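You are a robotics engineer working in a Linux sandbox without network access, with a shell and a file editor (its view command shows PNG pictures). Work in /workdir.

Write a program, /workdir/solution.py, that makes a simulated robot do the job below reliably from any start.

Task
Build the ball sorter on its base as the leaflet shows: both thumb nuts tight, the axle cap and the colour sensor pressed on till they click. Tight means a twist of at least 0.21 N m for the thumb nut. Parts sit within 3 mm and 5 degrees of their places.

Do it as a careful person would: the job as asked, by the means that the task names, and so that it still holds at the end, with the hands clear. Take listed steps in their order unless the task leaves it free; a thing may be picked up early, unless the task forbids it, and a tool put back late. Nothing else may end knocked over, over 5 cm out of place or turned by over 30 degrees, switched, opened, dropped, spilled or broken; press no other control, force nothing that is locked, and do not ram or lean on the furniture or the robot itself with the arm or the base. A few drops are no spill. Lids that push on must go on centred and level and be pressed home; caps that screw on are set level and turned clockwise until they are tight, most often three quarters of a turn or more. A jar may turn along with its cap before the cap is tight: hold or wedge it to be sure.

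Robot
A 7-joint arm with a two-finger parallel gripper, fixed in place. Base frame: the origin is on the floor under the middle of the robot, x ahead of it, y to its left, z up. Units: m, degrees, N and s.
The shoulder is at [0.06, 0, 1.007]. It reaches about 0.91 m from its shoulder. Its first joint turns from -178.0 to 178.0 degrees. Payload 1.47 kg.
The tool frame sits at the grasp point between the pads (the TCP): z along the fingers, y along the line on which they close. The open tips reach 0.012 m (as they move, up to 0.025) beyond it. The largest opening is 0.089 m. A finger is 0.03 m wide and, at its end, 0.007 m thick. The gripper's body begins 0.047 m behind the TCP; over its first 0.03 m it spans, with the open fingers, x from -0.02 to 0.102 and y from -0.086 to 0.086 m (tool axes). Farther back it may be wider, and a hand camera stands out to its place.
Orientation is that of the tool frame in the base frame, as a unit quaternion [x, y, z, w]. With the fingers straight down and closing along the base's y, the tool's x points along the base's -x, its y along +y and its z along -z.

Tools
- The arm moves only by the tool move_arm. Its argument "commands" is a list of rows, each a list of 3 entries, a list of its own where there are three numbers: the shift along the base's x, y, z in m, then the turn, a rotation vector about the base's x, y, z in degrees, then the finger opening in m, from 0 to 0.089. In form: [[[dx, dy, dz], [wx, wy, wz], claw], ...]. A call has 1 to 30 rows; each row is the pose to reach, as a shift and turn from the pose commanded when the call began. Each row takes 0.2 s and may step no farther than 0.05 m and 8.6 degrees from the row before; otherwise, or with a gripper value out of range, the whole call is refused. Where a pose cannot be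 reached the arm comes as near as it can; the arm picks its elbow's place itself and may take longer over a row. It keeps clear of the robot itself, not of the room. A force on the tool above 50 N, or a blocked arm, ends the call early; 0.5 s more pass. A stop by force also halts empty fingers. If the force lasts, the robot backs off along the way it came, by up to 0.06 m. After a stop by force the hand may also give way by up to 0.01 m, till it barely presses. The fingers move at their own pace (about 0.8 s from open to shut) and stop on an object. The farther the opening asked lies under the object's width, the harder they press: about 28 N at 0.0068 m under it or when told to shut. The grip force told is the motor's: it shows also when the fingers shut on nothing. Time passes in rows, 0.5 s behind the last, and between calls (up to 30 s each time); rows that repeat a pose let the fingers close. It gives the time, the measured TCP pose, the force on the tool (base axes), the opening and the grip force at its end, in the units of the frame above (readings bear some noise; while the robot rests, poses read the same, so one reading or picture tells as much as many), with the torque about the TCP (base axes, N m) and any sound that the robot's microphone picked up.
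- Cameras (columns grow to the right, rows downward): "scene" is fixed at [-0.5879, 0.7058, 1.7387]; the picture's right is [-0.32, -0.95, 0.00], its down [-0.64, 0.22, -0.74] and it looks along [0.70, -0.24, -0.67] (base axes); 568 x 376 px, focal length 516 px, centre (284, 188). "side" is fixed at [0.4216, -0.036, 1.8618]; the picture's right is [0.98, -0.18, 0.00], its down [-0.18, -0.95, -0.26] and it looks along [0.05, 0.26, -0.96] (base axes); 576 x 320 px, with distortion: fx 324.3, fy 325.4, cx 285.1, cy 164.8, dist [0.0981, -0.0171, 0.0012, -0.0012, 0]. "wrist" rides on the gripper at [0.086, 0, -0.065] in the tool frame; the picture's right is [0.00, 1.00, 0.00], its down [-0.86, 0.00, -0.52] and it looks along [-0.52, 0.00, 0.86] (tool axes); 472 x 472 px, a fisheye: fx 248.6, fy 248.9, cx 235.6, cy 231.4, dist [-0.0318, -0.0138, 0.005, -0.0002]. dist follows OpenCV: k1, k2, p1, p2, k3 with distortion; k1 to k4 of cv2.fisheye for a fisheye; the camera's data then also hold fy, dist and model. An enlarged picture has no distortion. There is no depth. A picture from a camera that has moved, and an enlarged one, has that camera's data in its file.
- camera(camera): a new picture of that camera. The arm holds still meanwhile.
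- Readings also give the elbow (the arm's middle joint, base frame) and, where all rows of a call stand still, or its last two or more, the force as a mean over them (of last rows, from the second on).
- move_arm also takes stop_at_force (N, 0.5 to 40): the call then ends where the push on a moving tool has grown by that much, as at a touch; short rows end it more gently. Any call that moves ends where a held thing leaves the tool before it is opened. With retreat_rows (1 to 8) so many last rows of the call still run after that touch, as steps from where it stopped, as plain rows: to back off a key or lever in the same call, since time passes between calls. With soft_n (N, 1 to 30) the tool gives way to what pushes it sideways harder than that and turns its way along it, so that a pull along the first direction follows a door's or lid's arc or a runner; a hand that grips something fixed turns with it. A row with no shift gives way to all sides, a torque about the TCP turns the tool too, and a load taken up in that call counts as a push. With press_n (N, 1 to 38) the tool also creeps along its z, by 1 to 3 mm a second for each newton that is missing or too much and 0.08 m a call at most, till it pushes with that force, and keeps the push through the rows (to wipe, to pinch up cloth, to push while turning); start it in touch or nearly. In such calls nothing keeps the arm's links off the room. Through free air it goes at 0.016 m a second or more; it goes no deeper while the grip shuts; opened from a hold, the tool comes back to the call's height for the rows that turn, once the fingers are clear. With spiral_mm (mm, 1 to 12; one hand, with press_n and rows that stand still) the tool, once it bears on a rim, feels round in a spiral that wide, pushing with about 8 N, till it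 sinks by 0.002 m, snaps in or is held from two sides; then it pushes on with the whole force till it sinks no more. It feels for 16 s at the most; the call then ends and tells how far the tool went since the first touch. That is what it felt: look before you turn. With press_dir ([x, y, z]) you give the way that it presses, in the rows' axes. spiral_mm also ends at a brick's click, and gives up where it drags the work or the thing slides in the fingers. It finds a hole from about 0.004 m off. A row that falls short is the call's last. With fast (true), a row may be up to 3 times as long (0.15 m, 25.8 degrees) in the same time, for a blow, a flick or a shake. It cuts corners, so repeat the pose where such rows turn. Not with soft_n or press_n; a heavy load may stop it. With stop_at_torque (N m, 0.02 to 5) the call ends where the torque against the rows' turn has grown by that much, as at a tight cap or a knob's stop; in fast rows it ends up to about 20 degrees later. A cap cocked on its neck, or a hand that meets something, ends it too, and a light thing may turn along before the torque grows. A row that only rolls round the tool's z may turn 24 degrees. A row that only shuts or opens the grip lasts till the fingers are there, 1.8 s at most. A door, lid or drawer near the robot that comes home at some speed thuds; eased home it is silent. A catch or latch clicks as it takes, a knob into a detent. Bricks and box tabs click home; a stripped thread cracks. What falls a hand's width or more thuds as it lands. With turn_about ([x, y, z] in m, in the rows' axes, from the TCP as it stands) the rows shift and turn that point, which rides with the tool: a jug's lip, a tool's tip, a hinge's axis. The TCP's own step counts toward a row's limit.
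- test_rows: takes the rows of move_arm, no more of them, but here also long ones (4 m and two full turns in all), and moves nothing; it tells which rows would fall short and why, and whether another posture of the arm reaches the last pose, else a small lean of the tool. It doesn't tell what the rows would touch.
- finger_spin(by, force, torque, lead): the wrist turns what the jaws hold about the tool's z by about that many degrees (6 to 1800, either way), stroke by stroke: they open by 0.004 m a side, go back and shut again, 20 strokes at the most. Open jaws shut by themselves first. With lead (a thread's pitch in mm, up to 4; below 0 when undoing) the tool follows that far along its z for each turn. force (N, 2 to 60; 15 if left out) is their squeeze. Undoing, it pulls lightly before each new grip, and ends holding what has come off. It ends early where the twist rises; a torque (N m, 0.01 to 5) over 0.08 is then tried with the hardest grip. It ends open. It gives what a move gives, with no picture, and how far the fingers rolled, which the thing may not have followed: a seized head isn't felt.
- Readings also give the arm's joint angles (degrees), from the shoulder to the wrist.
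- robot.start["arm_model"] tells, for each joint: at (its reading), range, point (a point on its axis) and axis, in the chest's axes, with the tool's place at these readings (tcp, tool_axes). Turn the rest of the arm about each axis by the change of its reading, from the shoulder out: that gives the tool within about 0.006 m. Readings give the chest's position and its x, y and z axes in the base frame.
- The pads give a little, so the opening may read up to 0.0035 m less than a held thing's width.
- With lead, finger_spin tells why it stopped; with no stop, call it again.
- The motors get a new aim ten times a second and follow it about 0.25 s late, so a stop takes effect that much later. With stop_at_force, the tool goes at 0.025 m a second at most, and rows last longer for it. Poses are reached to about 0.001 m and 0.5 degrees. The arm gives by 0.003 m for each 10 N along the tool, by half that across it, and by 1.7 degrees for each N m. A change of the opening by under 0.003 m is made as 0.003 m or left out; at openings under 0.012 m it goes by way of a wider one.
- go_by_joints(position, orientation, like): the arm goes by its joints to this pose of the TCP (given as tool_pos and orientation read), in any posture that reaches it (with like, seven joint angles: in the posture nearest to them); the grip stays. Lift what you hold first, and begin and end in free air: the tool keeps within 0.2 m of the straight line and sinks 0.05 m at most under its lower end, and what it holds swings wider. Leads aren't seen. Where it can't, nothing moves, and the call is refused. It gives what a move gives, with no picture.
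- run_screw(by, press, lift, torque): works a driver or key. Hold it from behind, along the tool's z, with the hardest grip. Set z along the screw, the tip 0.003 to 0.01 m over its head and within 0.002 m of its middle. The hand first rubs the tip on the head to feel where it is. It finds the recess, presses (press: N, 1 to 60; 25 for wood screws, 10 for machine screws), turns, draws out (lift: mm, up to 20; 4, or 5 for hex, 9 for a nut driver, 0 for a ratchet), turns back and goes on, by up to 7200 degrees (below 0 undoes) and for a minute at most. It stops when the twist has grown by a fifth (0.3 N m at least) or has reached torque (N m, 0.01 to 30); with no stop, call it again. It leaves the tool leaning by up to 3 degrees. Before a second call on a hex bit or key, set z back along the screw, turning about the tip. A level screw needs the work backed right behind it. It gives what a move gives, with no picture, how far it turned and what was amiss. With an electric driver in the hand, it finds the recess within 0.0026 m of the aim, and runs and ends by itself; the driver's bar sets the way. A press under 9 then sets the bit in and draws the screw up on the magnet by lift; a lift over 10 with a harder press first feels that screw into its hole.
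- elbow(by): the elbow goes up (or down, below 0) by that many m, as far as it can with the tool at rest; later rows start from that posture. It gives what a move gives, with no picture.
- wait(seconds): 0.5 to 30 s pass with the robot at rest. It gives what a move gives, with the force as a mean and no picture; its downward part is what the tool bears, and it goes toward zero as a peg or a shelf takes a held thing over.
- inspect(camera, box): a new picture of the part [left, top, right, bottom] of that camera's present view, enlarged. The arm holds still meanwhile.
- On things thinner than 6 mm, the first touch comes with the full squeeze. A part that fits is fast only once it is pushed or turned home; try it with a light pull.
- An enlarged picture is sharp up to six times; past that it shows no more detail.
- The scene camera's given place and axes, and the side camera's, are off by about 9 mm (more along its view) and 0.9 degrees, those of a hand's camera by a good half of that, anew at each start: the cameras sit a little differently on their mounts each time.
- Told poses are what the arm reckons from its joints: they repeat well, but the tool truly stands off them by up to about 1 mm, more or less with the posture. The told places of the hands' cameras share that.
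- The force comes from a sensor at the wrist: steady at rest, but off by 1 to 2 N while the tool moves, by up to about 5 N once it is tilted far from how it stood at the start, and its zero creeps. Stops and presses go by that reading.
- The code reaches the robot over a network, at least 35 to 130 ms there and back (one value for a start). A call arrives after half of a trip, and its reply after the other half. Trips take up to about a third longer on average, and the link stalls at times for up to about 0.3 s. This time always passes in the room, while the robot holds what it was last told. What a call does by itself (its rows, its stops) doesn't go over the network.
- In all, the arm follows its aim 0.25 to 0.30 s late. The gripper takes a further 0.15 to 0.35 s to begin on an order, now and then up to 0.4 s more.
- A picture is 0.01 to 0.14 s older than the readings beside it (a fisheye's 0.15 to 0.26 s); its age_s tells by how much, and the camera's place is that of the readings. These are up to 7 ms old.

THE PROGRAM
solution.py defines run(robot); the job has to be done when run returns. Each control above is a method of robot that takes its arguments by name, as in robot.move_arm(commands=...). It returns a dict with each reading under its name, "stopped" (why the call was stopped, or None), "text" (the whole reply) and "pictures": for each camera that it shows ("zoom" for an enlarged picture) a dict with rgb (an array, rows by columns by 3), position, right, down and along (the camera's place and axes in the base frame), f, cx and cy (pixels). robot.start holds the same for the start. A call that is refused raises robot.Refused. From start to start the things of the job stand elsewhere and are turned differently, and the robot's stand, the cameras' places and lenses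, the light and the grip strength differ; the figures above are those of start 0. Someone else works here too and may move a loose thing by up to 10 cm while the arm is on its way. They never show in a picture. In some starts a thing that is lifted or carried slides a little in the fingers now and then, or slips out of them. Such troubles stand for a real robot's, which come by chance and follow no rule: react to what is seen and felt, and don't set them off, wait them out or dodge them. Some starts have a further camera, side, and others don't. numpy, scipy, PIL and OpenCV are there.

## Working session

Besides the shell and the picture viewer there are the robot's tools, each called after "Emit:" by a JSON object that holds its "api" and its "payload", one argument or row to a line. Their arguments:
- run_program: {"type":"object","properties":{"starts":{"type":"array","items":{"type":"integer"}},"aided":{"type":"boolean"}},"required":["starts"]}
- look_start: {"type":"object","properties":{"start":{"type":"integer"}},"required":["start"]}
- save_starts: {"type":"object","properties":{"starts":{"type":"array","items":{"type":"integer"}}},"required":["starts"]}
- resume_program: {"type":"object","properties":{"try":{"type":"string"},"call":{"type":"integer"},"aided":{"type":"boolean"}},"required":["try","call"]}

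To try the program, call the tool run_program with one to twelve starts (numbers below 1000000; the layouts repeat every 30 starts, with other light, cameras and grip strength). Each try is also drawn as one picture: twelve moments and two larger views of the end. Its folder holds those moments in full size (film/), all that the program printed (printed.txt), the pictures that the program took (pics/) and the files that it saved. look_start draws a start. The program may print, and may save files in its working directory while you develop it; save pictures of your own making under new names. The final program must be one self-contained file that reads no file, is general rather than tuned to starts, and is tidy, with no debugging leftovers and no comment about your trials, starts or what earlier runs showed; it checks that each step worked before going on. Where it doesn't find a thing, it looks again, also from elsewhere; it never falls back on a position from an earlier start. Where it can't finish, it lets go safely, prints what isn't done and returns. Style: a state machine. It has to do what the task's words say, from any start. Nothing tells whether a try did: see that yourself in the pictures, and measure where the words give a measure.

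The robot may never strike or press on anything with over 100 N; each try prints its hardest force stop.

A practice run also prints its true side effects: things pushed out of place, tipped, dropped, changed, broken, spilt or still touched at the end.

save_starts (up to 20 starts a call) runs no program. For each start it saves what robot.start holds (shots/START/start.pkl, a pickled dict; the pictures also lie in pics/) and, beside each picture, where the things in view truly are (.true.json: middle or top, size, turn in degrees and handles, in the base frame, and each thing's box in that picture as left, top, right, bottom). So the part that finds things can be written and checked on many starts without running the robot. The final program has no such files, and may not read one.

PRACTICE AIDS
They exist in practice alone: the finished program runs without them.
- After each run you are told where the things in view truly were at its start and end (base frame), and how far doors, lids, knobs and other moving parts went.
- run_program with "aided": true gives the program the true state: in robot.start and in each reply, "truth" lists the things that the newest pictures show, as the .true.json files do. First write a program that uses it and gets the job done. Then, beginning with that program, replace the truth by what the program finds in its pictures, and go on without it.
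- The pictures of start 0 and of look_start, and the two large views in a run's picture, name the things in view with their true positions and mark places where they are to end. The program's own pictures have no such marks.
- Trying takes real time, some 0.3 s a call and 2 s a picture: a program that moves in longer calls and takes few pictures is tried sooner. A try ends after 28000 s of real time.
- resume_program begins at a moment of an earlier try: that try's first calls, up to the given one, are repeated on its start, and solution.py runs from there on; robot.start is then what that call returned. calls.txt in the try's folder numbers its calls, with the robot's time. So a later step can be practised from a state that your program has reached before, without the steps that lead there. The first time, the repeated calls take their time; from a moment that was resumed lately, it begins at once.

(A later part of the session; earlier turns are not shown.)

```bash
cd /workdir && cat dev/job.py
```

```text
from functools import partial
from plan import *

TABLE_HEIGHT = 0.74
NUT_TORQUE, NUT_PITCH, NUT_TRAVEL = 0.3, 1.25, 0.007
PROBES = ((-1, 0), (1, 0), (0, 1), (0, -1), (-2, 0), (2, 0))
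TRIES_PER_STEP = 16


class GiveUp(Exception):
    pass


class Job:
    """The state machine: each state is a method that returns the next state."""

    def __init__(self, robot):
        self.robot = robot
        self.arm = Arm(robot)
        self.eye = Eye(robot, self.arm)
        self.room = self.step = self.part = self.grasp = self.held = self.goal = None
        self.last_seen, self.entry = None, 0.0
        self.tries = self.searches = self.jams = 0
        self.failed_grasps, self.redone = [], []
        self.felt_home = self.tight = False

    def run(self):
        state = self.find_base
        state = resume(self) or state  #D
        while state:
            try:
                state = state()
            except Dropped:
                state = self.recover

    # Moving and looking

    def go(self, T):
        """Travels over everything to T; tells whether it got there."""
        arm = self.arm
        for retry in (False, True):
            if retry or (arm.tangled() and not arm.load):
                log(self, 'unwind', arm.joints)  #D
                arm.unwind()
            cloud = hand_cloud(round(max(arm.opening, arm.claw), 3))
            if arm.load:
                cloud = np.vstack([cloud, apply(self.held, self.part.kind.rough.cloud(0.004))])
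            path = route(arm.aim, T, cloud, self.room.relief(), arm.load) if self.room else [arm.aim] + sweep(arm.aim, T)
            legs = [straight(arm.aim, path[0], 0.025)] if path[0][2, 3] > arm.aim[2, 3] + 0.002 else []
            legs += [path[1:] + path[-1:]] + ([straight(path[-1], T, 0.02) + [T]] if path[-1][2, 3] > T[2, 3] + 0.001 else [])
            if not any(arm.follow(leg) for leg in legs):
                return True
            log(self, 'go failed', arm.reply['stopped'], delta(T, arm.pose), arm.joints)  #D
            if not reachable(T):
                break
        return False

    def view(self, point, distance, half, turn=0.0, slope=0.0):
        self.go(self.eye.vantage(point, distance, turn, slope))
        return self.eye.look(point, half)

    def view_table(self, turn=0.0):
        across = np.linspace(0.46, -0.46, 5)
        return [self.view(apply(self.room.base, (x, y, -BASE_HEIGHT)), 0.44, 0.21, turn)
                for y, row in ((0.13, across), (-0.13, across[::-1])) for x in row]

    def view_part(self, point, kind, all_round):
        """A picture from above and a slanting one, or three of these."""
        half = max(0.07, 0.65 * kind.size.max())
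        pictures = [self.view(point, 0.30, max(half, 0.14))]
        for turn in (0, 110, -110) if all_round else (0,):
            pictures.append(self.view(point, 0.16 + half, half, turn, 38 if all_round else 30))
        return pictures

    def sight_base(self, picture):
        """Corrects the base's pose by a picture taken close to it."""
        room = self.room
        before = room.base  #D
        room.base = refine([picture], room.assembly(), room.base, (1, 1, 1, 0, 0, 0.2), (6, 4, 3, 2))
        self.note = 'base ' + delta(before, room.base) + ' %.2f' % support(picture, room.assembly(), room.base)  #D

    def sight_held(self):
        """Measures how the part sits in the fingers; tells whether the camera has a fair view of it."""
        room, kind = self.room, self.part.kind
        middle = apply(self.arm.pose, (0, 0, 0.02) if kind is DECK else apply(self.held, kind.middle))
        picture = self.eye.look(middle, np.clip(0.7 * kind.size.max(), 0.025, 0.075))
        expected, pads = picture.tool @ self.held, picture.tool @ pose((0, 0, tip_length(self.arm.opening) - 0.008))
        whole = len(picture.outline(kind.rough, expected, 4)[0])
        picture.blockers = picture.blockers + [room.assembly().triangles(room.base)]

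        def fit(guesses, span, doubt):
            fits = [polish([picture], kind, T, doubt, pads, (10, 6, 4, 3, 2))
                    for _, T in search(picture, kind.rough, guesses, span, 0.0004, pads[:3, 2])[:3]]
            return max(((support(picture, kind.shape, T), T) for T in fits), key=lambda fit: fit[0], default=(0, expected))

        score, T = fit([expected], 0.003, (1, 0.5, 0.15, 0.2, 0.4, 1))
        log(self, 'held', delta(pads, T @ inverse(expected) @ pads), 'sup %.2f' % score, true(self, picture, kind, T))  #D
        slides = [about(pads, pose((0, 0, dz), turn=(0, swing, 0))) @ expected
                  for dz in (0, 0.002, 0.004, 0.007) for swing in (0, -3, 3, -6, 6, -10, 10, -15, 15, -21, 21)]
        better, slid = fit(slides, 0.005, (1, 0.5, 1, 0.2, 3, 1))
        log(self, 'slid' + '?!'[better > score + 0.08], delta(pads, slid @ inverse(expected) @ pads), 'sup %.2f' % better, true(self, picture, kind, slid))  #D
        if better > score + 0.08:
            score, T = better, slid
        keep(self, 'held', [picture], [(kind.shape, T)])  #D
        if len(picture.outline(kind.rough, expected, 4)[0]) < 0.6 * whole:
            return False
        if score > 0.2:
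            self.held = inverse(picture.tool) @ T
        return True

    def over_goal(self, height, opening):
        """The upright tool pose with the fingertips at that height in the fitted part, closing along it."""
        T = self.room.base @ self.goal
        tips = apply(T, (0, 0, height + tip_length(opening)))
        yaws = [bearing(tips)] if self.step.kind.round else [heading(T[:, 1]), heading(-T[:, 1])]
        return min((hand_pose(tips, yaw) for yaw in yaws), key=lambda T: abs(wrist_turn(T)))

    # States: getting ready

    def find_base(self):
        self.arm.unwind()
        scene = Picture(self.robot.start["pictures"]["scene"])
        ahead = bearing(scene.on_plane(scene.centre, TABLE_HEIGHT))
        for offset in (0, 30, -30, 60, -60, 90, -90):
            point = polar(0.55, ahead + offset, TABLE_HEIGHT + BASE_HEIGHT)
            picture = self.view(point, 0.55, 0.36)
            score, base = search(picture, BASE, [pose(point, yaw) for yaw in range(0, 360, 4)], 0.25, 0.0028)[0]
            base = refine([picture], BASE, base, (20, 20, 5, 0, 0, 5))
            if score > 0.55 and support(picture, BASE, base) > 0.5:
                self.calibrate(base)
                return self.survey
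        raise GiveUp("the base was not found")

    def calibrate(self, base):
        """Learns the camera's seat from five views of the base, and the base's height from a light touch."""
        arm, eye = self.arm, self.eye
        middle, pictures = apply(base, (0, -0.04, 0)), []
        for turn, pitch, distance in ((-130, -20, 0.36), (-60, 20, 0.33), (0, 0, 0.30), (60, -15, 0.33), (130, 20, 0.36)):
            self.go(eye.stand(middle, distance, bearing(middle) + turn, pitch))
            pictures.append(eye.look(middle, 0.14))
        base = eye.calibrate(pictures, BASE, base, 10)
        seen = base[2, 3]  #D
        bare = hand_pose(apply(base, (0, -0.125, tip_length(0))), heading(-base[:3, 1]) + 90)
        self.go(raised(bare, 0.16))
        arm.grip(0)
        arm.line(raised(bare, 0.006))
        if arm.line(raised(bare, -0.006), 0.0007, stop_at_force=3):
            base[2, 3] = arm.pose[2, 3] - tip_length(0)
        log(self, 'touch %.4f seen %.4f' % (base[2, 3], seen))  #D
        arm.rise(0.02)
        close = eye.look(apply(arm.pose, (0, 0, 0.05)), 0.08)
        arm.line(raised(bare, 0.16))
        arm.grip(WIDE)
        pickle.dump([{a: v for a, v in p.__dict__.items() if a not in ('tone', 'maps')} for p in pictures + [close]] + [base.copy(), eye.correction], open('cal.pkl', 'wb'))  #D
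        base = eye.calibrate(pictures + [close], BASE, base, 0.15)
        log(self, 'cal', base[:3, 3].round(4), (eye.correction[:3, 3] * 1000).round(1), [round(support(p, BASE, base), 2) for p in pictures])  #D
        self.room = Room(base, Palette(pictures, base))

    def survey(self):
        room = self.room
        picture = self.view(apply(room.base, (0, 0.17, 0)), 0.55, 0.36)
        guesses = [room.base @ pose((x, 0.22, -BASE_HEIGHT), yaw) for x in (-0.1, 0, 0.1) for yaw in range(-12, 13, 2)]
        room.leaflet = refine([picture], LEAFLET, search(picture, LEAFLET, guesses, 0.08, 0.002)[0][1], (10, 10, 0, 0, 0, 2))
        pictures = self.view_table()
        room.observe(pictures)
        room.trace_stand(pictures)
        log(self, 'survey', len(room.loose()), len(room.spots), 'min %.2f' % min(s.score for s in room.loose()))  #D
        if DEV.get('study'): return study(self)  #D
        return self.next_step

    def next_step(self):
        checkpoint(self)  #D
        self.step = next((step for step in STEPS if step not in self.room.fitted), None)
        self.tries = self.searches = 0
        self.failed_grasps, self.felt_home, self.tight, self.arm.heard = [], False, False, ""
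        self.last_seen = self.room.base[:3, 3]
        if DEV.get('until', 99) <= len(self.room.fitted): return None  #D
        return self.locate if self.step else self.review

    # States: finding and taking a part

    def candidates(self):
        return sorted((s for s in self.room.loose() if s.kind is self.step.kind),
                      key=lambda s: (not s.free, s.upright, radius(s.middle)))

    def locate(self):
        """Looks closely at the part."""
        room, kind = self.room, self.step.kind
        self.tries += 1
        if self.tries > TRIES_PER_STEP:
            raise GiveUp("no try at it succeeded")
        if not self.candidates():
            return self.search
        point = self.last_seen = self.candidates()[0].middle
        self.arm.claw = WIDE
        pictures = self.view_part(point, kind, kind in room.upset)
        room.observe(pictures)
        self.part = next((s for s in self.candidates() if np.linalg.norm(s.middle - point) < 0.03), None)
        keep(self, 'locate', pictures, [(s.kind.shape, s.pose) for s in room.loose()])  #D
        if self.part is None:
            log(self, 'not there')  #D
            return self.locate
        log(self, 'at', self.part.middle.round(3), 'tilt %.0f' % slant(self.part.pose[2, 2]), 'free' * self.part.free, [(s.kind.name, round(float(s.score), 2)) for spot in room.spots if self.part in spot for s in spot], true(self, pictures[0], kind, self.part.pose))  #D
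        if self.step.met(inverse(room.place(self.step)) @ self.part.pose):
            self.goal = inverse(room.base) @ self.part.pose
            room.forget(self.part)
            return self.secure
        return self.choose_grasp

    def search(self):
        """Looks for a part that has fallen or been moved: round about, on top of things, then all over the table."""
        room, kind = self.room, self.step.kind
        self.searches += 1
        self.arm.claw = WIDE
        room.upset.add(kind)
        pictures = [self.view(self.last_seen, 0.42, 0.22, turn, slope) for turn, slope in ((0, 0), (40 * self.searches % 120, 20))]
        room.observe(pictures)
        keep(self, 'search', pictures, [(s.kind.shape, s.pose) for s in room.loose()])  #D
        if room.misses(kind, 0.4):
            pictures = [self.view(self.last_seen, 0.33, 0.15, turn, slope) for turn, slope in ((0, 0), (100, 20), (-100, 20))]
            room.hunt(pictures, kind, self.last_seen, room.place(self.step) if self.goal is None else room.base @ self.goal)
            keep(self, 'hunt', pictures, [(s.kind.shape, s.pose) for s in room.loose()])  #D
        if room.misses(kind):
            room.observe(self.view_table(turn=wrap(60 * self.searches, 180)))
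        if room.misses(kind) and self.felt_home and self.secured():
            room.fitted[self.step] = self.goal
            return self.next_step
        log(self, 'search', [(s.middle.round(3), round(slant(s.pose[2, 2])), s.free, round(float(s.score), 2)) for s in self.candidates()])  #D
        if not self.candidates() and self.searches > 3:
            raise GiveUp("it was not found")
        return self.locate

    def recover(self):
        """Takes stock after a part has slipped out of the fingers."""
        arm, room = self.arm, self.room
        log(self, 'DROPPED at', (inverse(room.base) @ arm.pose @ self.held)[:3, 3].round(3), arm.reply['stopped'])  #D
        fell = apply(arm.pose @ self.held, self.part.kind.middle)
        self.last_seen = np.r_[fell[:2], fell[2] - room.relief().gap(fell[None], 6)]
        room.upset |= {self.part.kind} | {s.kind for s in room.loose() if np.linalg.norm(s.middle - self.last_seen) < 0.1}
        self.felt_home = False
        arm.rise(0.05)
        return self.search

    def choose_grasp(self):
        """Prefers a grasp that takes the part to its place; else one to right it, to fetch it or to clear a neighbour away."""
        room, part = self.room, self.part
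        neighbours = [s for s in room.loose() if s is not part and np.linalg.norm(s.middle - part.middle) < 0.1]
        neighbours.sort(key=lambda s: np.linalg.norm(s.middle - part.middle))
        plans = [(part, True)] * bool(part.upright) + [(s, False) for s in [part] + neighbours]
        if topple_due(self): plans = [(part, False)]  #D
        for self.part, direct in plans:
            kind, others = self.part.kind, room.relief(self.part)
            if direct:
                grips, ending = kind.grips, partial(placing, kind, room.place(self.step), relief=others)
            else:
                grips, ending = [*kind.grips, *kind.spare], partial(laying, kind)
            options = [grasp for grasp in grasps(self.part, grips, ending, room.relief(self.part, [self.part]), others)
                       if sum(grasp.resembles(failed) for failed in self.failed_grasps) < 2]
            if options:
                self.grasp = min(options, key=lambda grasp: grasp.cost + 2 * sum(map(grasp.resembles, self.failed_grasps)))
                log(self, 'grasp', kind.name, 'direct' * direct, 'w %.0f cost %.1f lean %.0f roll %.0f' % (self.grasp.width * 1000, self.grasp.cost, slant(-self.grasp.tool[2, 2]), wrist_turn(self.grasp.tool)))  #D
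                return partial(self.pick, self.carry if direct else self.lay_down)
        log(self, 'no grasp')  #D
        self.failed_grasps = []
        room.upset.add(part.kind)
        return self.locate

    def pick(self, then):
        arm, room, part, grasp = self.arm, self.room, self.part, self.grasp
        arm.claw = min(grasp.width + PICK_PLAY, WIDE)
        height = apply(part.pose, part.kind.shape.points)[:, 2].max() - apply(grasp.tool, hand_cloud(0.03))[:, 2].min() + 0.02
        if not self.go(raised(grasp.tool, height)):
            return self.miss
        picture = self.eye.look(apply(grasp.tool, (0, 0, 0.02)), 0.07)
        seen = nudge(picture, part.kind, part.pose)
        keep(self, 'pregrasp', [picture], [(part.kind.shape, seen)])  #D
        log(self, 'pre', delta(part.pose, seen), 'sup %.2f' % support(picture, part.kind.shape, seen), 'J', arm.joints)  #D
        if support(picture, part.kind.shape, seen) < 0.2:
            self.failed_grasps.append(grasp)
            return self.locate
        tool = seen @ inverse(part.pose) @ grasp.tool
        if arm.follow(straight(raised(tool, height - 0.005), tool, 0.004) + [tool], stop_at_force=6):
            log(self, 'blocked', arm.reply['stopped'], delta(tool, arm.pose))  #D
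            arm.line(raised(tool, height))
            return self.miss
        arm.grip(0)
        if abs(arm.opening - grasp.width) > 0.003:
            log(self, 'wrong width %.4f' % arm.opening, delta(tool, arm.pose))  #D
            arm.grip(max(grasp.width, arm.opening) + PICK_PLAY)
            arm.line(raised(tool, height))
            return self.miss
        arm.load, self.jams, self.felt_home = arm.opening, 0, False
        self.held = pose((inverse(arm.pose) @ tool)[:3, 3] * (1, 0, 1)) @ grasp.held
        room.forget(part)
        arm.rise(0.02, 0.01)
        if topple_due(self): topple(self)  #D
        return then

    def miss(self):
        self.failed_grasps.append(self.grasp)
        self.room.upset.add(self.part.kind)
        return self.locate

    def lay_down(self):
        """Sets the held part down in a clearing, as upright as the hand can turn it."""
        arm, room, kind = self.arm, self.room, self.part.kind
        relief, width = room.relief(), self.grasp.width
        way = laying(kind, self.held, width)
        local = way[1] if way else raised(hand_pose((0, 0, 0), 0), 0.04)
        for point in room.clearings(arm.pose[:3, 3])[:200]:
            tools = {turn: pose(point, bearing(point) + turn) @ local for turn in (90, -90, 60, -60, 120, -120, 30, -30)}
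            best = cheapest((cost + abs(abs(turn) - 90) / 30 + abs(wrist_turn(T) - wrist_turn(arm.pose)) / 400, T)
                            for turn, T in tools.items() if relief.gap(apply(T @ self.held, kind.shape.cloud()), 12) > -0.002
                            if (cost := hand_cost(T, width + RELEASE_PLAY, relief, relief)) is not None)
            if best and self.go(raised(best[1], 0.02)):
                break
        else:
            raise GiveUp("there is no room to set it down")
        arm.follow(straight(arm.aim, raised(best[1], 0.004), 0.004) + straight(raised(best[1], 0.004), best[1], 0.001), stop_at_force=4)
        left = Sighting(kind, arm.pose @ self.held, FOUND * 1.1, True)
        log(self, 'laid', kind.name, 'tilt %.0f lean %.0f' % (slant(left.pose[2, 2]), slant(-arm.pose[2, 2])), delta(best[1], arm.pose), (arm.reply['stopped'] or '')[:30])  #D
        arm.grip(width + RELEASE_PLAY)
        room.record([left])
        arm.rise(kind.size.max() / 2 + 0.03)
        if not (left.upright and self.part.upright):
            room.upset.add(kind)
        left.free = kind is DECK
        self.failed_grasps = []
        return self.locate

    # States: fitting a part

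    def carry(self):
        room, kind = self.room, self.step.kind
        relief = room.relief()
        way = placing(kind, room.place(self.step), self.held, self.grasp.width, relief)
        if way is None:
            return self.lay_down
        self.goal = inverse(room.base) @ way[1]
        self.entry = max(-relief.gap(apply(way[1], kind.shape.cloud()), 2), 0)
        return self.aim if self.go(raised(way[1] @ inverse(self.held), self.entry + 0.014)) else self.lay_down

    def aim(self):
        """Sees the held part and its place from one spot."""
        arm, room, kind, before = self.arm, self.room, self.step.kind, self.held
        for _ in range(3):
            if self.sight_held():
                break
            arm.rise(0.025)
        picture = self.eye.look(apply(arm.pose, (0, 0, 0.02)), max(0.08, 0.5 * kind.size.max()))
        picture.blockers = picture.blockers + [kind.rough.triangles(picture.tool @ self.held)]
        self.sight_base(picture)
        keep(self, 'hover', [picture], [(room.assembly(), room.base)])  #D
        change = inverse(before) @ self.held
        if np.linalg.norm(change[:3, 3]) > 0.004 or slant(change[2, 2]) > 3:
            self.tries += 1
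            return self.carry if self.tries < TRIES_PER_STEP / 2 else self.lay_down
        return self.insert

    def seat(self):
        """The tool's pose when the part is as far down as it can be pushed."""
        return raised(self.room.base @ self.goal @ inverse(self.held), NUT_TRAVEL if self.step.finish == "screw" else 0)

    def seated(self, allowance=0.0):
        short = self.arm.pose[2, 3] - self.seat()[2, 3]
        return self.clicked() or short < allowance + (0.0028 if self.step.finish == "click" else 0.0015)

    def lower(self, seat, start):
        """Goes down from a height over the seat till the part bears, slowly where it enters and where it lands."""
        entered, light = max(start - 0.01, 0.005), self.step.finish == "rest"
        heights = np.r_[np.arange(start, entered, -0.0015), np.arange(entered, 0.005, -0.004),
                        np.arange(min(start, 0.005), 0 if light else -0.008, -0.0012), [0.0] * light]
        self.arm.follow([raised(seat, height) for height in heights], stop_at_force=12)

    def insert(self):
        """Lowers the part; where it bears too soon, tries again a little to each side."""
        arm, goal, seat = self.arm, self.room.base @ self.goal, self.seat()
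        entry = self.entry - (NUT_TRAVEL if self.step.finish == "screw" else 0)
        arm.line(raised(seat, entry + 0.006))
        self.lower(seat, entry + 0.004)
        log(self, 'insert entry %.1f' % (entry * 1000), delta(seat, arm.pose), 'F', arm.reply['wrist_force'], (arm.reply['stopped'] or '')[:20], self.note)  #D
        if not self.seated() and self.step.kind is SMALL_GEAR:
            arm.press(6, [about(goal, pose(yaw=yaw)) @ arm.aim for yaw in (0, 3, 6, 9, 6, 3, 0, -3, -6, -9, -6, -3, 0, 0)])
            log(self, 'twist', delta(seat, arm.pose))  #D
        for x, y in PROBES:
            if self.seated():
                break
            beside = pose(apply(pose(yaw=heading(seat[:, 1]) + 90), (x * MM, y * MM, 0))) @ seat
            height = arm.pose[2, 3] - seat[2, 3] + 0.003
            arm.follow([raised(arm.aim, 0.003), raised(beside, height), raised(beside, height)])
            self.lower(beside, height)
            log(self, 'probe', x, y, delta(seat, arm.pose))  #D
        return self.release if self.seated() else self.feel

    def feel(self):
        """Feels round in a spiral and looks whether that took the part home; else lifts it off for a new aim."""
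        arm = self.arm
        arm.press(12, spiral_mm=3)
        log(self, 'spiral', delta(self.seat(), arm.pose))  #D
        self.sight_held()
        offset = inverse(self.seat() @ self.held) @ arm.pose @ self.held
        if self.seated(0.001) and slant(offset[2, 2]) < 5:
            return self.release
        self.jams += 1
        arm.rise(self.entry + 0.014 - offset[2, 3], 0.008)
        return self.carry if self.jams < 3 else self.lay_down

    def release(self):
        self.felt_home = True
        if self.step.kind is FEED and DEV.get('snug'): self.arm.line(about(self.room.base @ self.goal, pose((DEV['snug'] * MM, 0, 0))) @ self.arm.aim)  #D
        self.arm.grip(self.grasp.width + RELEASE_PLAY)
        self.arm.rise(self.step.kind.size[2] + 0.03)
        return self.secure

    def clicked(self):
        return self.step.finish == "click" and ("snap" in self.arm.heard or "click" in self.arm.heard)

    def secured(self):
        return {"screw": self.tight, "click": self.clicked()}.get(self.step.finish, True)

    def secure(self):
        return self.verify if self.secured() else self.screw if self.step.finish == "screw" else self.press

    def screw(self):
        """Spins a thumb nut down till the twist says that it is tight."""
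        arm, grip = self.arm, NUT.grips[0]
        home = self.over_goal(grip.low * MM, grip.width * MM)
        arm.claw = grip.width * MM + PICK_PLAY
        if DEV.get('noscrew'): self.room.fitted[self.step] = self.goal; return self.next_step  #D
        if not self.go(raised(home, 0.04)) or arm.line(raised(home, NUT_TRAVEL), 0.004, stop_at_force=6):
            return self.verify
        for _ in range(8):
            stopped = arm.note(self.robot.finger_spin(by=1800, force=15, torque=NUT_TORQUE, lead=NUT_PITCH))
            log(self, 'spin', delta(home, arm.pose), arm.reply.get('fingers rolled'), stopped)  #D
            arm.claw = min(arm.opening, WIDE)
            self.tight = "torque" in (stopped or "")
            if self.tight:
                break
            arm.line(pose(np.r_[(home - arm.pose)[:2, 3], max((home - arm.pose)[2, 3], 0)]) @ arm.pose)
        arm.rise(0.045)
        return self.verify

    def press(self):
        """Presses the part on with the shut fingertips."""
        arm = self.arm
        top = self.over_goal(self.step.kind.grips[0].high * MM, 0)
        self.go(raised(top, 0.035))
        arm.grip(0)
        arm.line(raised(top, -0.004), 0.002, stop_at_force=5)
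        for force in (15, 25, 36):
            if not self.clicked():
                arm.press(force)
                log(self, 'press', force, delta(top, arm.pose))  #D
        arm.rise(0.04)
        arm.grip(0.04)
        return self.verify

    def verify(self):
        room, kind = self.room, self.step.kind
        picture = self.eye.look(apply(room.base @ self.goal, kind.middle), max(0.09, 0.6 * kind.size.max()))
        hand = picture.blockers
        picture.blockers = hand + [kind.rough.triangles(room.base @ self.goal)]
        self.sight_base(picture)
        picture.blockers = hand + [room.assembly().triangles(room.base)]
        goal = room.base @ self.goal
        fits = [goal] + [T for _, T in search(picture, kind.rough, [goal], 0.004, 0.0005)]
        lean = 2 if self.step.finish == "rest" else 0
        fits = [polish([picture], kind, T, (1, 1, 0, lean, lean, 2 if kind.period else 0), pose(T[:3, 3])) for T in fits]
        T = max(fits, key=lambda T: support(picture, kind.shape, T))
        keep(self, 'verify', [picture], [(kind.shape, T)])  #D
        log(self, 'verify', delta(goal, T), 'sup %.2f' % support(picture, kind.shape, T), true(self, picture, kind, T))  #D
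        if support(picture, kind.shape, T) < 0.33 or not self.step.met(inverse(goal) @ T) or not self.secured():
            self.last_seen = goal[:3, 3]
            return self.search
        room.fitted[self.step] = inverse(room.base) @ T
        room.upset -= {kind} - set(room.wanted())
        self.goal = None
        return self.next_step

    def review(self):
        """Looks the finished sorter over and goes back, once, to any part that no longer shows at its place."""
        room = self.room
        self.arm.claw = WIDE
        picture = self.view(apply(room.base, (0, -0.04, 0.05)), 0.33, 0.15, 0, 25)
        self.sight_base(picture)
        keep(self, 'review', [picture], [(room.assembly(), room.base)])  #D
        hand, gone = picture.blockers, []
        for step, T in room.fitted.items():
            shape, others = step.kind.shape, [(other, U) for other, U in room.fitted.items() if other is not step]
            picture.blockers = hand + [other.kind.rough.triangles(room.base @ U) for other, U in others]
            log(self, 'review', step.kind.name, len(picture.outline(shape, room.base @ T, 3)[0]), '%.2f' % support(picture, shape, room.base @ T), '%.2f' % support(picture, shape, nudge(picture, step.kind, room.base @ T, 0.002)))  #D
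            if len(picture.outline(shape, room.base @ T, 3)[0]) > 100 and step not in self.redone:
                if support(picture, shape, nudge(picture, step.kind, room.base @ T, 0.002)) < 0.2:
                    gone.append(step)
        for step in gone:
            del room.fitted[step]
        self.redone += gone
        return self.next_step if gone else None

    def let_go(self):
        """Frees the hand of whatever it holds and lifts it clear."""
        try:
            if self.arm.load:
                self.lay_down()
        except (GiveUp, Dropped):
            self.arm.grip(self.arm.opening + PICK_PLAY)
        self.arm.unwind()


def run(robot):
    job = Job(robot)
    try:
        job.run()
    except (GiveUp, robot.Refused) as reason:
        print("Stopped:", reason)
        print("Not done:", ", ".join(kind.name for kind in job.room.wanted()) if job.room else "all of it")
        job.let_go()
```

```bash
cd /workdir && cat dev/geo.py dev/kit.py
```

```text
import cv2
import numpy as np
from scipy.optimize import least_squares, linear_sum_assignment
from scipy.spatial import ConvexHull
from scipy.spatial.transform import Rotation

MM = 0.001


def pose(shift=(0, 0, 0), yaw=0.0, turn=None):
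    T = np.eye(4)
    T[:3, :3] = Rotation.from_rotvec((0, 0, yaw) if turn is None else turn, degrees=True).as_matrix()
    T[:3, 3] = shift
    return T


def apply(T, points):
    return np.asarray(points, float) @ T[:3, :3].T + T[:3, 3]


def inverse(T):
    return np.linalg.inv(T)


def unit(v):
    return v / (np.linalg.norm(v, axis=-1, keepdims=True) + 1e-12)


def wrap(angle, period=360.0):
    return (angle + period / 2) % period - period / 2


def heading(v):
    return float(np.degrees(np.arctan2(v[1], v[0])))


def slant(cosine):
    return float(np.degrees(np.arccos(np.clip(cosine, -1, 1))))


def angle_of(T):
    return slant((np.trace(T) - 2) / 2)


def raised(T, dz):
    return pose((0, 0, dz)) @ T


def about(frame, move):
    """The move, given along the axes of a frame, as seen from outside that frame."""
    return frame @ move @ inverse(frame)


class Shape:
    """A triangle mesh that knows the two face normals at each of its edges."""

    def __init__(self, points, faces, edges, normals):
        self.points, self.faces, self.edges, self.normals = points, faces, edges, normals
        self.sharp = np.sum(normals[:, 0] * normals[:, 1], axis=1) < 0.8
        self.clouds = {}

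    def __add__(self, other):
        n = len(self.points)
        return Shape(np.vstack([self.points, other.points]), np.vstack([self.faces, other.faces + n]),
                     np.vstack([self.edges, other.edges + n]), np.vstack([self.normals, other.normals]))

    def moved(self, T):
        return Shape(apply(T, self.points), self.faces, self.edges, self.normals @ T[:3, :3].T)

    def at(self, x=0.0, y=0.0, z=0.0, yaw=0.0):
        return self.moved(pose(np.array([x, y, z]) * MM, yaw))

    def turned(self, yaw):
        return self.at(yaw=yaw)

    def triangles(self, T):
        return apply(T, self.points)[self.faces]

    def footings(self):
        """The directions that can point down while the shape lies still."""
        corners = self.points[self.faces]
        volumes = np.linalg.det(corners)
        centre = volumes @ corners.sum(axis=1) / 4 / volumes.sum()
        normals, offsets = np.split(ConvexHull(self.points).equations, [3], axis=1)
        feet = centre - normals * (normals @ centre[:, None] + offsets)
        return normals[(normals @ feet.T + offsets).max(axis=0) < 0.00002]

    def cloud(self, spacing=0.002):
        """Points all over the surface."""
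        if spacing not in self.clouds:
            patches = []
            for corners in self.points[self.faces]:
                lengths = np.linalg.norm(np.roll(corners, 1, 0) - np.roll(corners, 2, 0), axis=1)
                a, b, c = np.roll(corners, -lengths.argmin(), 0)
                s, t = (np.linspace(0, 1, int(n / spacing) + 2) for n in (lengths.max(), lengths.min()))
                patches.append((a + s[:, None, None] * (b - a + t[:, None] * (c - b))).reshape(-1, 3))
            points = np.vstack(patches)
            cells = np.round(points / spacing * 2).astype(np.int64) @ (1, 1 << 20, 1 << 40)
            self.clouds[spacing] = points[np.unique(cells, return_index=True)[1]]
        return self.clouds[spacing]


def loft(rings, hollow=False):
    """Skins counter-clockwise rings (mm) from the bottom up; a hollow body returns to its first ring."""
    m, n = len(rings), len(rings[0])
    points, faces = np.vstack(rings) * MM, []
    for r in range(m if hollow else m - 1):
        a, b = r * n, (r + 1) % m * n
        for i in range(n):
            j = (i + 1) % n
            faces += [(a + i, a + j, b + j), (a + i, b + j, b + i)]
    if not hollow:
        cap = [f for i in range(n // 2 - 1) for f in ((i, i + 1, n - 2 - i), (i, n - 2 - i, n - 1 - i))]
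        faces += [f[::-1] for f in cap] + [tuple(k + (m - 1) * n for k in f) for f in cap]
    faces = np.array(faces)
    corner = points[faces]
    normal = np.cross(corner[:, 1] - corner[:, 0], corner[:, 2] - corner[:, 0])
    if not hollow:
        ends = normal[-2 * len(cap):].reshape(2, -1, 3)
        ends[:] = ends.sum(axis=1, keepdims=True)
    normal = unit(normal)
    sides = {}
    for face, nrm in zip(faces.tolist(), normal):
        for k in range(3):
            sides.setdefault(tuple(sorted((face[k], face[k - 1]))), []).append(nrm)
    edges = [e for e, s in sides.items() if len(s) == 2 and s[0] @ s[1] < 0.9995]
    return Shape(points, faces, np.array(edges), np.array([sides[e] for e in edges]))


def circle(radius, z, n=36):
    a = np.arange(n) * 2 * np.pi / n
    return np.stack([radius * np.cos(a), radius * np.sin(a), np.full(n, float(z))], axis=1)


def rectangle(length, width, z):
    return np.array([(sx * length / 2, sy * width / 2, z) for sx, sy in ((1, -1), (1, 1), (-1, 1), (-1, -1))], float)


def lathe(profile, hollow=False, n=36):
    return loft([circle(r, z, n) for r, z in profile], hollow)


def tube(outer, inner, z0, z1, n=36):
    return lathe([(outer, z0), (outer, z1), (inner, z1), (inner, z0)], True, n)


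def block(length, width, z0, z1):
    return loft([rectangle(length, width, z0), rectangle(length, width, z1)])


def peg(side, z0, z1, chamfer):
    tip = side - 2 * chamfer
    return loft([rectangle(side, side, z0), rectangle(side, side, z1 - chamfer), rectangle(tip, tip, z1)])


def mark(ring, facing=1.0):
    """A flat outline, such as the mouth of a hole, on a face that looks up (1) or down (-1)."""
    n = len(ring)
    return Shape(ring * MM, np.zeros((0, 3), int), np.array([(i, (i + 1) % n) for i in range(n)]),
                 np.tile([[0, 0, facing], [0, 0, 0]], (n, 1, 1)))


class Picture:
    """A picture without distortion; `told` is the camera's pose as the robot gives it."""

    def __init__(self, data):
        self.rgb = data["rgb"]
        self.f, self.centre = data["f"], np.array([data["cx"], data["cy"]]) - 0.5
        self.size = np.array(self.rgb.shape[1::-1])
        self.told = pose(data["position"])
        self.told[:3, :3] = Rotation.from_matrix(np.stack([data["right"], data["down"], data["along"]], 1)).as_matrix()
        self.camera = self.told
        self.tone = cv2.GaussianBlur(np.log(self.rgb.astype(np.float32) + 40), (0, 0), 0.9)
        self.tool, self.blockers, self.maps = None, [], {}

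    def pixels(self, local):
        return local[..., :2] / np.maximum(local[..., 2:], 1e-3) * self.f + self.centre

    def project(self, points):
        return self.pixels(apply(inverse(self.camera), points))

    def rays(self, uv):
        uv = np.asarray(uv, float)
        return np.concatenate([(uv - self.centre) / self.f, np.ones(uv.shape[:-1] + (1,))], -1) @ self.camera[:3, :3].T

    def on_plane(self, uv, z):
        ray = self.rays(uv)
        return self.camera[:3, 3] + ray * (z - self.camera[2, 3]) / np.minimum(ray[..., 2:], -1e-3)

    def hidden(self, local, triangles):
        """Tells which points lie behind any of the triangles (all in the camera's frame)."""
        normal = np.cross(triangles[:, 1] - triangles[:, 0], triangles[:, 2] - triangles[:, 0])
        reach = np.sum(normal * triangles[:, 0], axis=1)
        flat, uv = self.pixels(triangles), self.pixels(local)
        use = (reach < 0) & (flat.max(1) > uv.min(0)).all(1) & (flat.min(1) < uv.max(0)).all(1)
        triangles, normal, reach = triangles[use], normal[use], reach[use]
        inside = np.ones((len(local), len(triangles)), bool)
        for k in range(3):
            inside &= local @ np.cross(triangles[:, k - 1], triangles[:, k]).T <= 0
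        return (inside & ((local * (1 - 0.0006 / local[:, 2:])) @ normal.T < reach)).any(1)

    def outline(self, shape, T, spacing):
        """Samples the visible edges of a shape: which edge, where on it, the pixel and the edge's normal there."""
        to_camera = inverse(self.camera)
        V = apply(to_camera @ T, shape.points)
        a, b = V[shape.edges[:, 0]], V[shape.edges[:, 1]]
        front = np.einsum("eki,ei->ek", shape.normals @ (to_camera @ T)[:3, :3].T, a + b) < 0
        rim = front[:, 0] != front[:, 1]
        shown = np.flatnonzero((rim | (shape.sharp & front.any(1))) & (a[:, 2] > 0.02) & (b[:, 2] > 0.02))
        run = self.pixels(b[shown]) - self.pixels(a[shown])
        length = np.linalg.norm(run, axis=1) + 1e-9
        ends = np.cumsum(length)
        spot = np.arange(spacing / 2, ends[-1] if len(ends) else 0, spacing)
        k = np.searchsorted(ends, spot)
        edge, t = shown[k], 1 - (ends[k] - spot) / length[k]
        local = a[edge] + (b[edge] - a[edge]) * t[:, None]
        uv, normal = self.pixels(local), unit(run[k])[:, ::-1] * (1, -1)
        keep = np.flatnonzero(((uv > 3) & (uv < self.size - 4)).all(1))
        if len(keep):
            triangles = [V[shape.faces]] + [apply(to_camera, tri) for tri in self.blockers]
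            keep = keep[~self.hidden(local[keep], np.vstack(triangles))]
        return edge[keep], t[keep], uv[keep], normal[keep]

    def slopes(self, uv, normal, reach):
        """The change of colour across each sample, at whole pixels up to `reach` on either side."""
        if not len(uv):
            return np.zeros((0, 2 * reach + 3))
        steps = np.arange(-reach - 2, reach + 3)[None, :, None]
        profile = 0
        for side in (-2, 0, 2):
            at = ((uv + side * normal[:, ::-1] * (1, -1))[:, None] + steps * normal[:, None]).astype(np.float32)
            profile = profile + cv2.remap(self.tone, at[..., 0], at[..., 1], cv2.INTER_LINEAR,
                                          borderMode=cv2.BORDER_REPLICATE) / 3
        change = profile[:, 2:] - profile[:, :-2]
        grey = change.mean(2, keepdims=True)
        return np.sqrt(grey[..., 0] ** 2 + 3 * np.mean((change - grey) ** 2, axis=2))

    def match(self, uv, normal, reach):
        """Finds the likeliest picture edge across each sample: its offset and a weight."""
        slope = self.slopes(uv, normal, reach)
        mid = slope[:, 1:-1]
        offsets = np.arange(-reach, reach + 1)
        strength = np.where((mid >= slope[:, :-2]) & (mid > slope[:, 2:]), mid ** 2 / (mid ** 2 + 0.05 ** 2), 0)
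        best = np.argmax(strength * np.exp(-(offsets / (reach + 0.5)) ** 2), axis=1)
        rows = np.arange(len(uv))
        left, top, right = (slope[rows, best + k] for k in range(3))
        fine = np.clip((left - right) / (2 * np.minimum(left - 2 * top + right, -1e-6)), -0.5, 0.5)
        offset, weight = offsets[best] + fine, strength[rows, best]
        if reach <= 4:
            gap = (uv + offset[:, None] * normal)[:, None] - uv[None]
            across = np.abs(np.sum(gap * normal[None], axis=2))
            rival = (np.sum(gap ** 2, axis=2) - across ** 2 < 9) & (np.abs(normal @ normal.T) > 0.9)
            weight[(rival & (across < np.abs(offset)[:, None] - 0.6)).any(1)] = 0
        return offset, weight
from dataclasses import dataclass
from geo import *


def gear(teeth, tip, root, hub, bore, height, plain=False):
    """A spur gear with a tooth on its x axis; `plain` leaves the teeth out."""
    top = lathe([(hub, 10), (hub, height - 1), (hub - 1, height), (bore, height), (bore, 10)], True, 24)
    if plain:
        return lathe([((tip + root) / 2, 0), ((tip + root) / 2, 10)]) + top
    a = ((np.arange(teeth)[:, None] + (-0.325, -0.12, 0.12, 0.325)) * 2 * np.pi / teeth).ravel()
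    xy = np.tile([root, tip, tip, root], teeth)[:, None] * np.stack([np.cos(a), np.sin(a)], axis=1)
    n = 4 * teeth
    return loft([np.c_[xy, np.zeros(n)], np.c_[xy, np.full(n, 10)], circle(bore, 10, n), circle(bore, 0, n)], True) + top


def chute():
    """A trough that falls toward +x, on a square post."""
    def floor(x):
        return 36.9 - 0.24 * x
    section = [(-9, 13), (-12, 13), (-12, 0), (12, 0), (12, 13), (9, 13), (9, 3), (-9, 3)]
    top = rectangle(24, 24, 0)
    top[:, 2] = floor(top[:, 0]) + 1
    return (loft([np.array([(x, y, floor(x) + z) for y, z in section]) for x in (-33.7, 33.3)])
            + loft([rectangle(24, 24, 0), top]))


def deck():
    half = [(62, -62), (62, -22), (116, -22), (116, 22), (62, 22), (62, 82)]
    rim = np.array(half + [(-x, y) for x, y in half[::-1]], float)
    shape = loft([np.c_[rim, np.zeros(12)], np.c_[rim, np.full(12, 8)]]) + mark(circle(8.6, 8, 24))
    for angle in (-50, 0, 50):
        shape += mark(circle(8.1, 8, 24)).at(y=-42).turned(angle)
    for side in (-1, 1):
        shape += mark(circle(4.4, 8, 24)).at(x=98 * side) + peg(10, 8, 23, 1.2).at(y=76).turned(35 * side)
    return shape


def disc():
    shape = lathe([(54, 0), (54, 14), (12, 14), (12, 28), (4.3, 28), (4.3, 0)], True, 60)
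    for angle in range(0, 360, 90):
        shape += mark(circle(8.3, 14, 24)).at(x=42).turned(angle)
    return shape


def motor():
    def body(z, inset):
        corner = np.array([(16 - inset, 14.8 - inset, z), (15.55 - inset, 15.55 - inset, z), (14.8 - inset, 16 - inset, z)])
        return np.vstack([apply(pose(yaw=a), corner) for a in range(0, 360, 90)])
    return (loft([body(0, 1.2), body(0.45, 0.45), body(1.2, 0), body(21.8, 0), body(22.7, 0.5)]) + block(31, 31, 22.7, 28)
            + lathe([(5.9, 28), (5.9, 28.9)], n=20) + lathe([(3, 29), (3, 45.3), (2.3, 46)], n=16))


def base():
    shape = block(255, 224.2, -9.5, 0).at(y=-42.5)
    for angle in (-50, 0, 50):
        shape += (tube(25.5, 22.7, 0, 3.8).at(y=-125) + peg(10, 0, 15, 1.2).at(y=-68)).turned(angle)
    shape += loft([rectangle(39, 39, 0), rectangle(39, 39, 8), rectangle(33, 33, 8), rectangle(33, 33, 0)], True).at(y=42.5)
    shape += lathe([(8, 0), (8, 29), (4, 29), (4, 99), (3, 99), (3, 108), (2, 109)], n=20)
    for side in (-1, 1):
        shape += lathe([(4, 0), (4, 85)], n=20).at(x=98 * side)
    return shape


def feed_tube():
    return block(29, 22, 0, 30).at(x=3.5) + tube(12, 8.7, 17, 46, 28).at(x=34) + block(5, 10, 18, 30).at(x=20.3)


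@dataclass
class Grip:
    """Where the pads may close, in mm: over (x, y), between two heights, along `across` (None: any direction)."""
    width: float
    low: float
    high: float
    across: float = None
    x: float = 0.0
    y: float = 0.0
    cost: float = 0.0


@dataclass(eq=False)
class Kind:
    """A sort of part. Its frame sits at the foot of its bore or socket; it looks alike every `period` degrees.

    The `spare` grips serve only to move it about on the table. `rough` is a gear's shape without the teeth.
    """
    name: str
    colour: str
    shape: Shape
    period: float
    grips: list
    spare: list = ()
    rough: Shape = None

    def __post_init__(self):
        self.toothed, self.round = self.rough is not None, self.period < 90
        self.rough = self.rough or self.shape
        low, high = self.shape.points.min(0), self.shape.points.max(0)
        self.middle, self.size = (low + high) / 2, high - low
        self.footings = self.rough.footings()
        self.rests = []
        for down in sorted(self.footings, key=lambda down: down[2]):
            side = 0 if self.round or down[2] ** 2 > 0.999 else (heading(down) + 1) % self.period - 1
            rest = pose(turn=(0, slant(-down[2]), 0)) @ pose(yaw=-side)
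            heights = apply(rest, self.shape.points)[:, 2]
            if np.ptp(heights) < 0.085 and all(slant(rest[2, :3] @ other[2, :3]) > 8 for other in self.rests):
                self.rests.append(raised(rest, -heights.min()))


ROUND = 0
BASE_HEIGHT = 0.012
BASE = base()
LEAFLET = block(420, 297, -3, 0).at(y=148.5).moved(pose((0, 0, 0.002), turn=(60, 0, 0)))
SOCKET = mark(rectangle(12.8, 12.8, 0), -1)
COLOURS = {"red": -50, "green": 0, "blue": 50}

MOTOR = Kind("motor", "mixed", motor(), 90, [Grip(32, 10.5, 27, 0), Grip(32, 10.5, 27, 90)])
LARGE_GEAR = Kind("large gear", "white", gear(44, 28.5, 26, 8, 4.3, 42), 360 / 44, [Grip(16, 21, 41)], [Grip(56.5, 0, 10)],
                  gear(44, 28.5, 26, 8, 4.3, 42, plain=True))
SMALL_GEAR = Kind("small gear", "white", gear(24, 16.1, 13.5, 7.5, 3.3, 20), 360 / 24, [Grip(15, 11.5, 19)],
                  [Grip(31.5, 0, 10)], gear(24, 16.1, 13.5, 7.5, 3.3, 20, plain=True))
CHUTES = {c: Kind(c + " chute", c, chute(), 360, [Grip(24, 22, 48, 90)], [Grip(24, 1, 22, 0), Grip(67, 34, 52, 0, cost=3)])
          for c in COLOURS}
CUPS = {c: Kind(c + " cup", c, lathe([(21.2, 0), (22, 0.8), (22, 28), (19, 28), (19, 4)]), ROUND,
                [Grip(44, 9, 28)], [Grip(44, 1, 28)])
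        for c in COLOURS}
PILLAR = Kind("pillar", "grey", lathe([(12, 0), (12, 62), (5.7, 62), (4.5, 60.8), (4.5, 0)], True, 28), ROUND,
              [Grip(23.5, 38, 62)], [Grip(23.5, 22, 50)])
DECK = Kind("deck plate", "grey", deck(), 360,
            [Grip(44, 0, 8, 90, side * x, cost=(x - 82) / 10) for side in (-1, 1) for x in (82, 90, 100)],
            [Grip(10, 9, 22, 35 * side + turn, -43.6 * side, 62.3, 3 - turn / 30) for side in (-1, 1) for turn in (0, 90)])
NUT = Kind("thumb nut", "yellow", tube(9.3, 4.3, 0, 6, 20) + tube(14.95, 4.3, 6, 18, 24), ROUND, [Grip(29.6, 6, 18)])
DISC = Kind("pocket disc", "orange", disc(), 90, [Grip(24, 15.5, 28)])
CAP = Kind("axle cap", "black", lathe([(10, 0), (10, 15.8), (9.5, 16.7), (8.6, 17.2)]) + mark(circle(4.4, 0, 20), -1),
           ROUND, [Grip(20, 4, 17)], [Grip(20, 1, 17)])
BRACKET = Kind("sensor bracket", "white", block(29, 22, 0, 30).at(x=3.5) + peg(10, 30, 40, 1.2).at(x=9) + SOCKET, 360,
               [Grip(22, 10, 30, 90, 3.5), Grip(29, 10, 30, 0, 3.5, cost=0.5)])
SENSOR = Kind("colour sensor", "teal", block(45, 22, 0, 20).at(x=11.5) + lathe([(5, 20), (5, 20.8)], n=20).at(x=25) + SOCKET, 360,
              [Grip(22, 4, 20, 90, 4), Grip(45, 4, 20, 0, 11.5, cost=1.0)], [Grip(22, 1, 20, 90, 11.5), Grip(45, 1, 20, 0, 11.5)])
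FEED = Kind("feed tube", "black", feed_tube() + SOCKET, 360, [Grip(22, 10, 30, 90, 1), Grip(24, 32, 46, None, 34, cost=2.0)],
            [Grip(57, 17, 30, 0, 17.5)])
HOPPER = Kind("hopper", "white", lathe([(15.5, 0), (15.5, 16), (12.2, 16), (28, 42), (24.7, 42), (8.9, 16), (8.9, 12), (12.3, 12),
                                        (12.3, 0)], True), ROUND, [Grip(55, 28, 42)], [Grip(31, 1, 15)])


@dataclass(eq=False)
class Step:
    """One part to fit: its place (mm, degrees) on the part of an earlier step or on the base, and what secures it."""
    kind: Kind
    place: np.ndarray
    carrier: Kind = None
    finish: str = None

    def met(self, offset):
        """Tells whether a part with that offset from its place counts as fitted."""
        turn = 0 if self.kind.round else wrap(heading(offset[:, 0]), self.kind.period)
        return np.linalg.norm(offset[:3, 3]) < 0.0028 and slant(offset[2, 2]) < 4 and abs(turn) < 4.5


def seat(x=0.0, y=0.0, z=0.0, yaw=0.0, turn=0.0):
    return pose(yaw=turn) @ pose(np.array([x, y, z]) * MM, yaw)


STEPS = [
    Step(MOTOR, seat(y=42.5)),
    Step(LARGE_GEAR, seat(z=29)),
    Step(SMALL_GEAR, seat(z=29), MOTOR),
    *[Step(CHUTES[c], seat(y=-68, yaw=-90, turn=angle)) for c, angle in COLOURS.items()],
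    *[Step(CUPS[c], seat(y=-125, turn=angle)) for c, angle in COLOURS.items()],
    *[Step(PILLAR, seat(x=x)) for x in (-98, 98)],
    Step(DECK, seat(z=62)),
    *[Step(NUT, seat(x=x, z=70), finish="screw") for x in (-98, 98)],
    Step(DISC, seat(z=70.5, yaw=35)),
    Step(CAP, seat(z=99.5), finish="click"),
    Step(BRACKET, seat(y=76, z=8, yaw=-90, turn=-35), DECK),
    Step(SENSOR, seat(x=9, z=30), BRACKET, "click"),
    Step(FEED, seat(y=76, z=8, yaw=-90, turn=35), DECK),
    Step(HOPPER, seat(x=34, z=34), FEED, "rest"),
]
```

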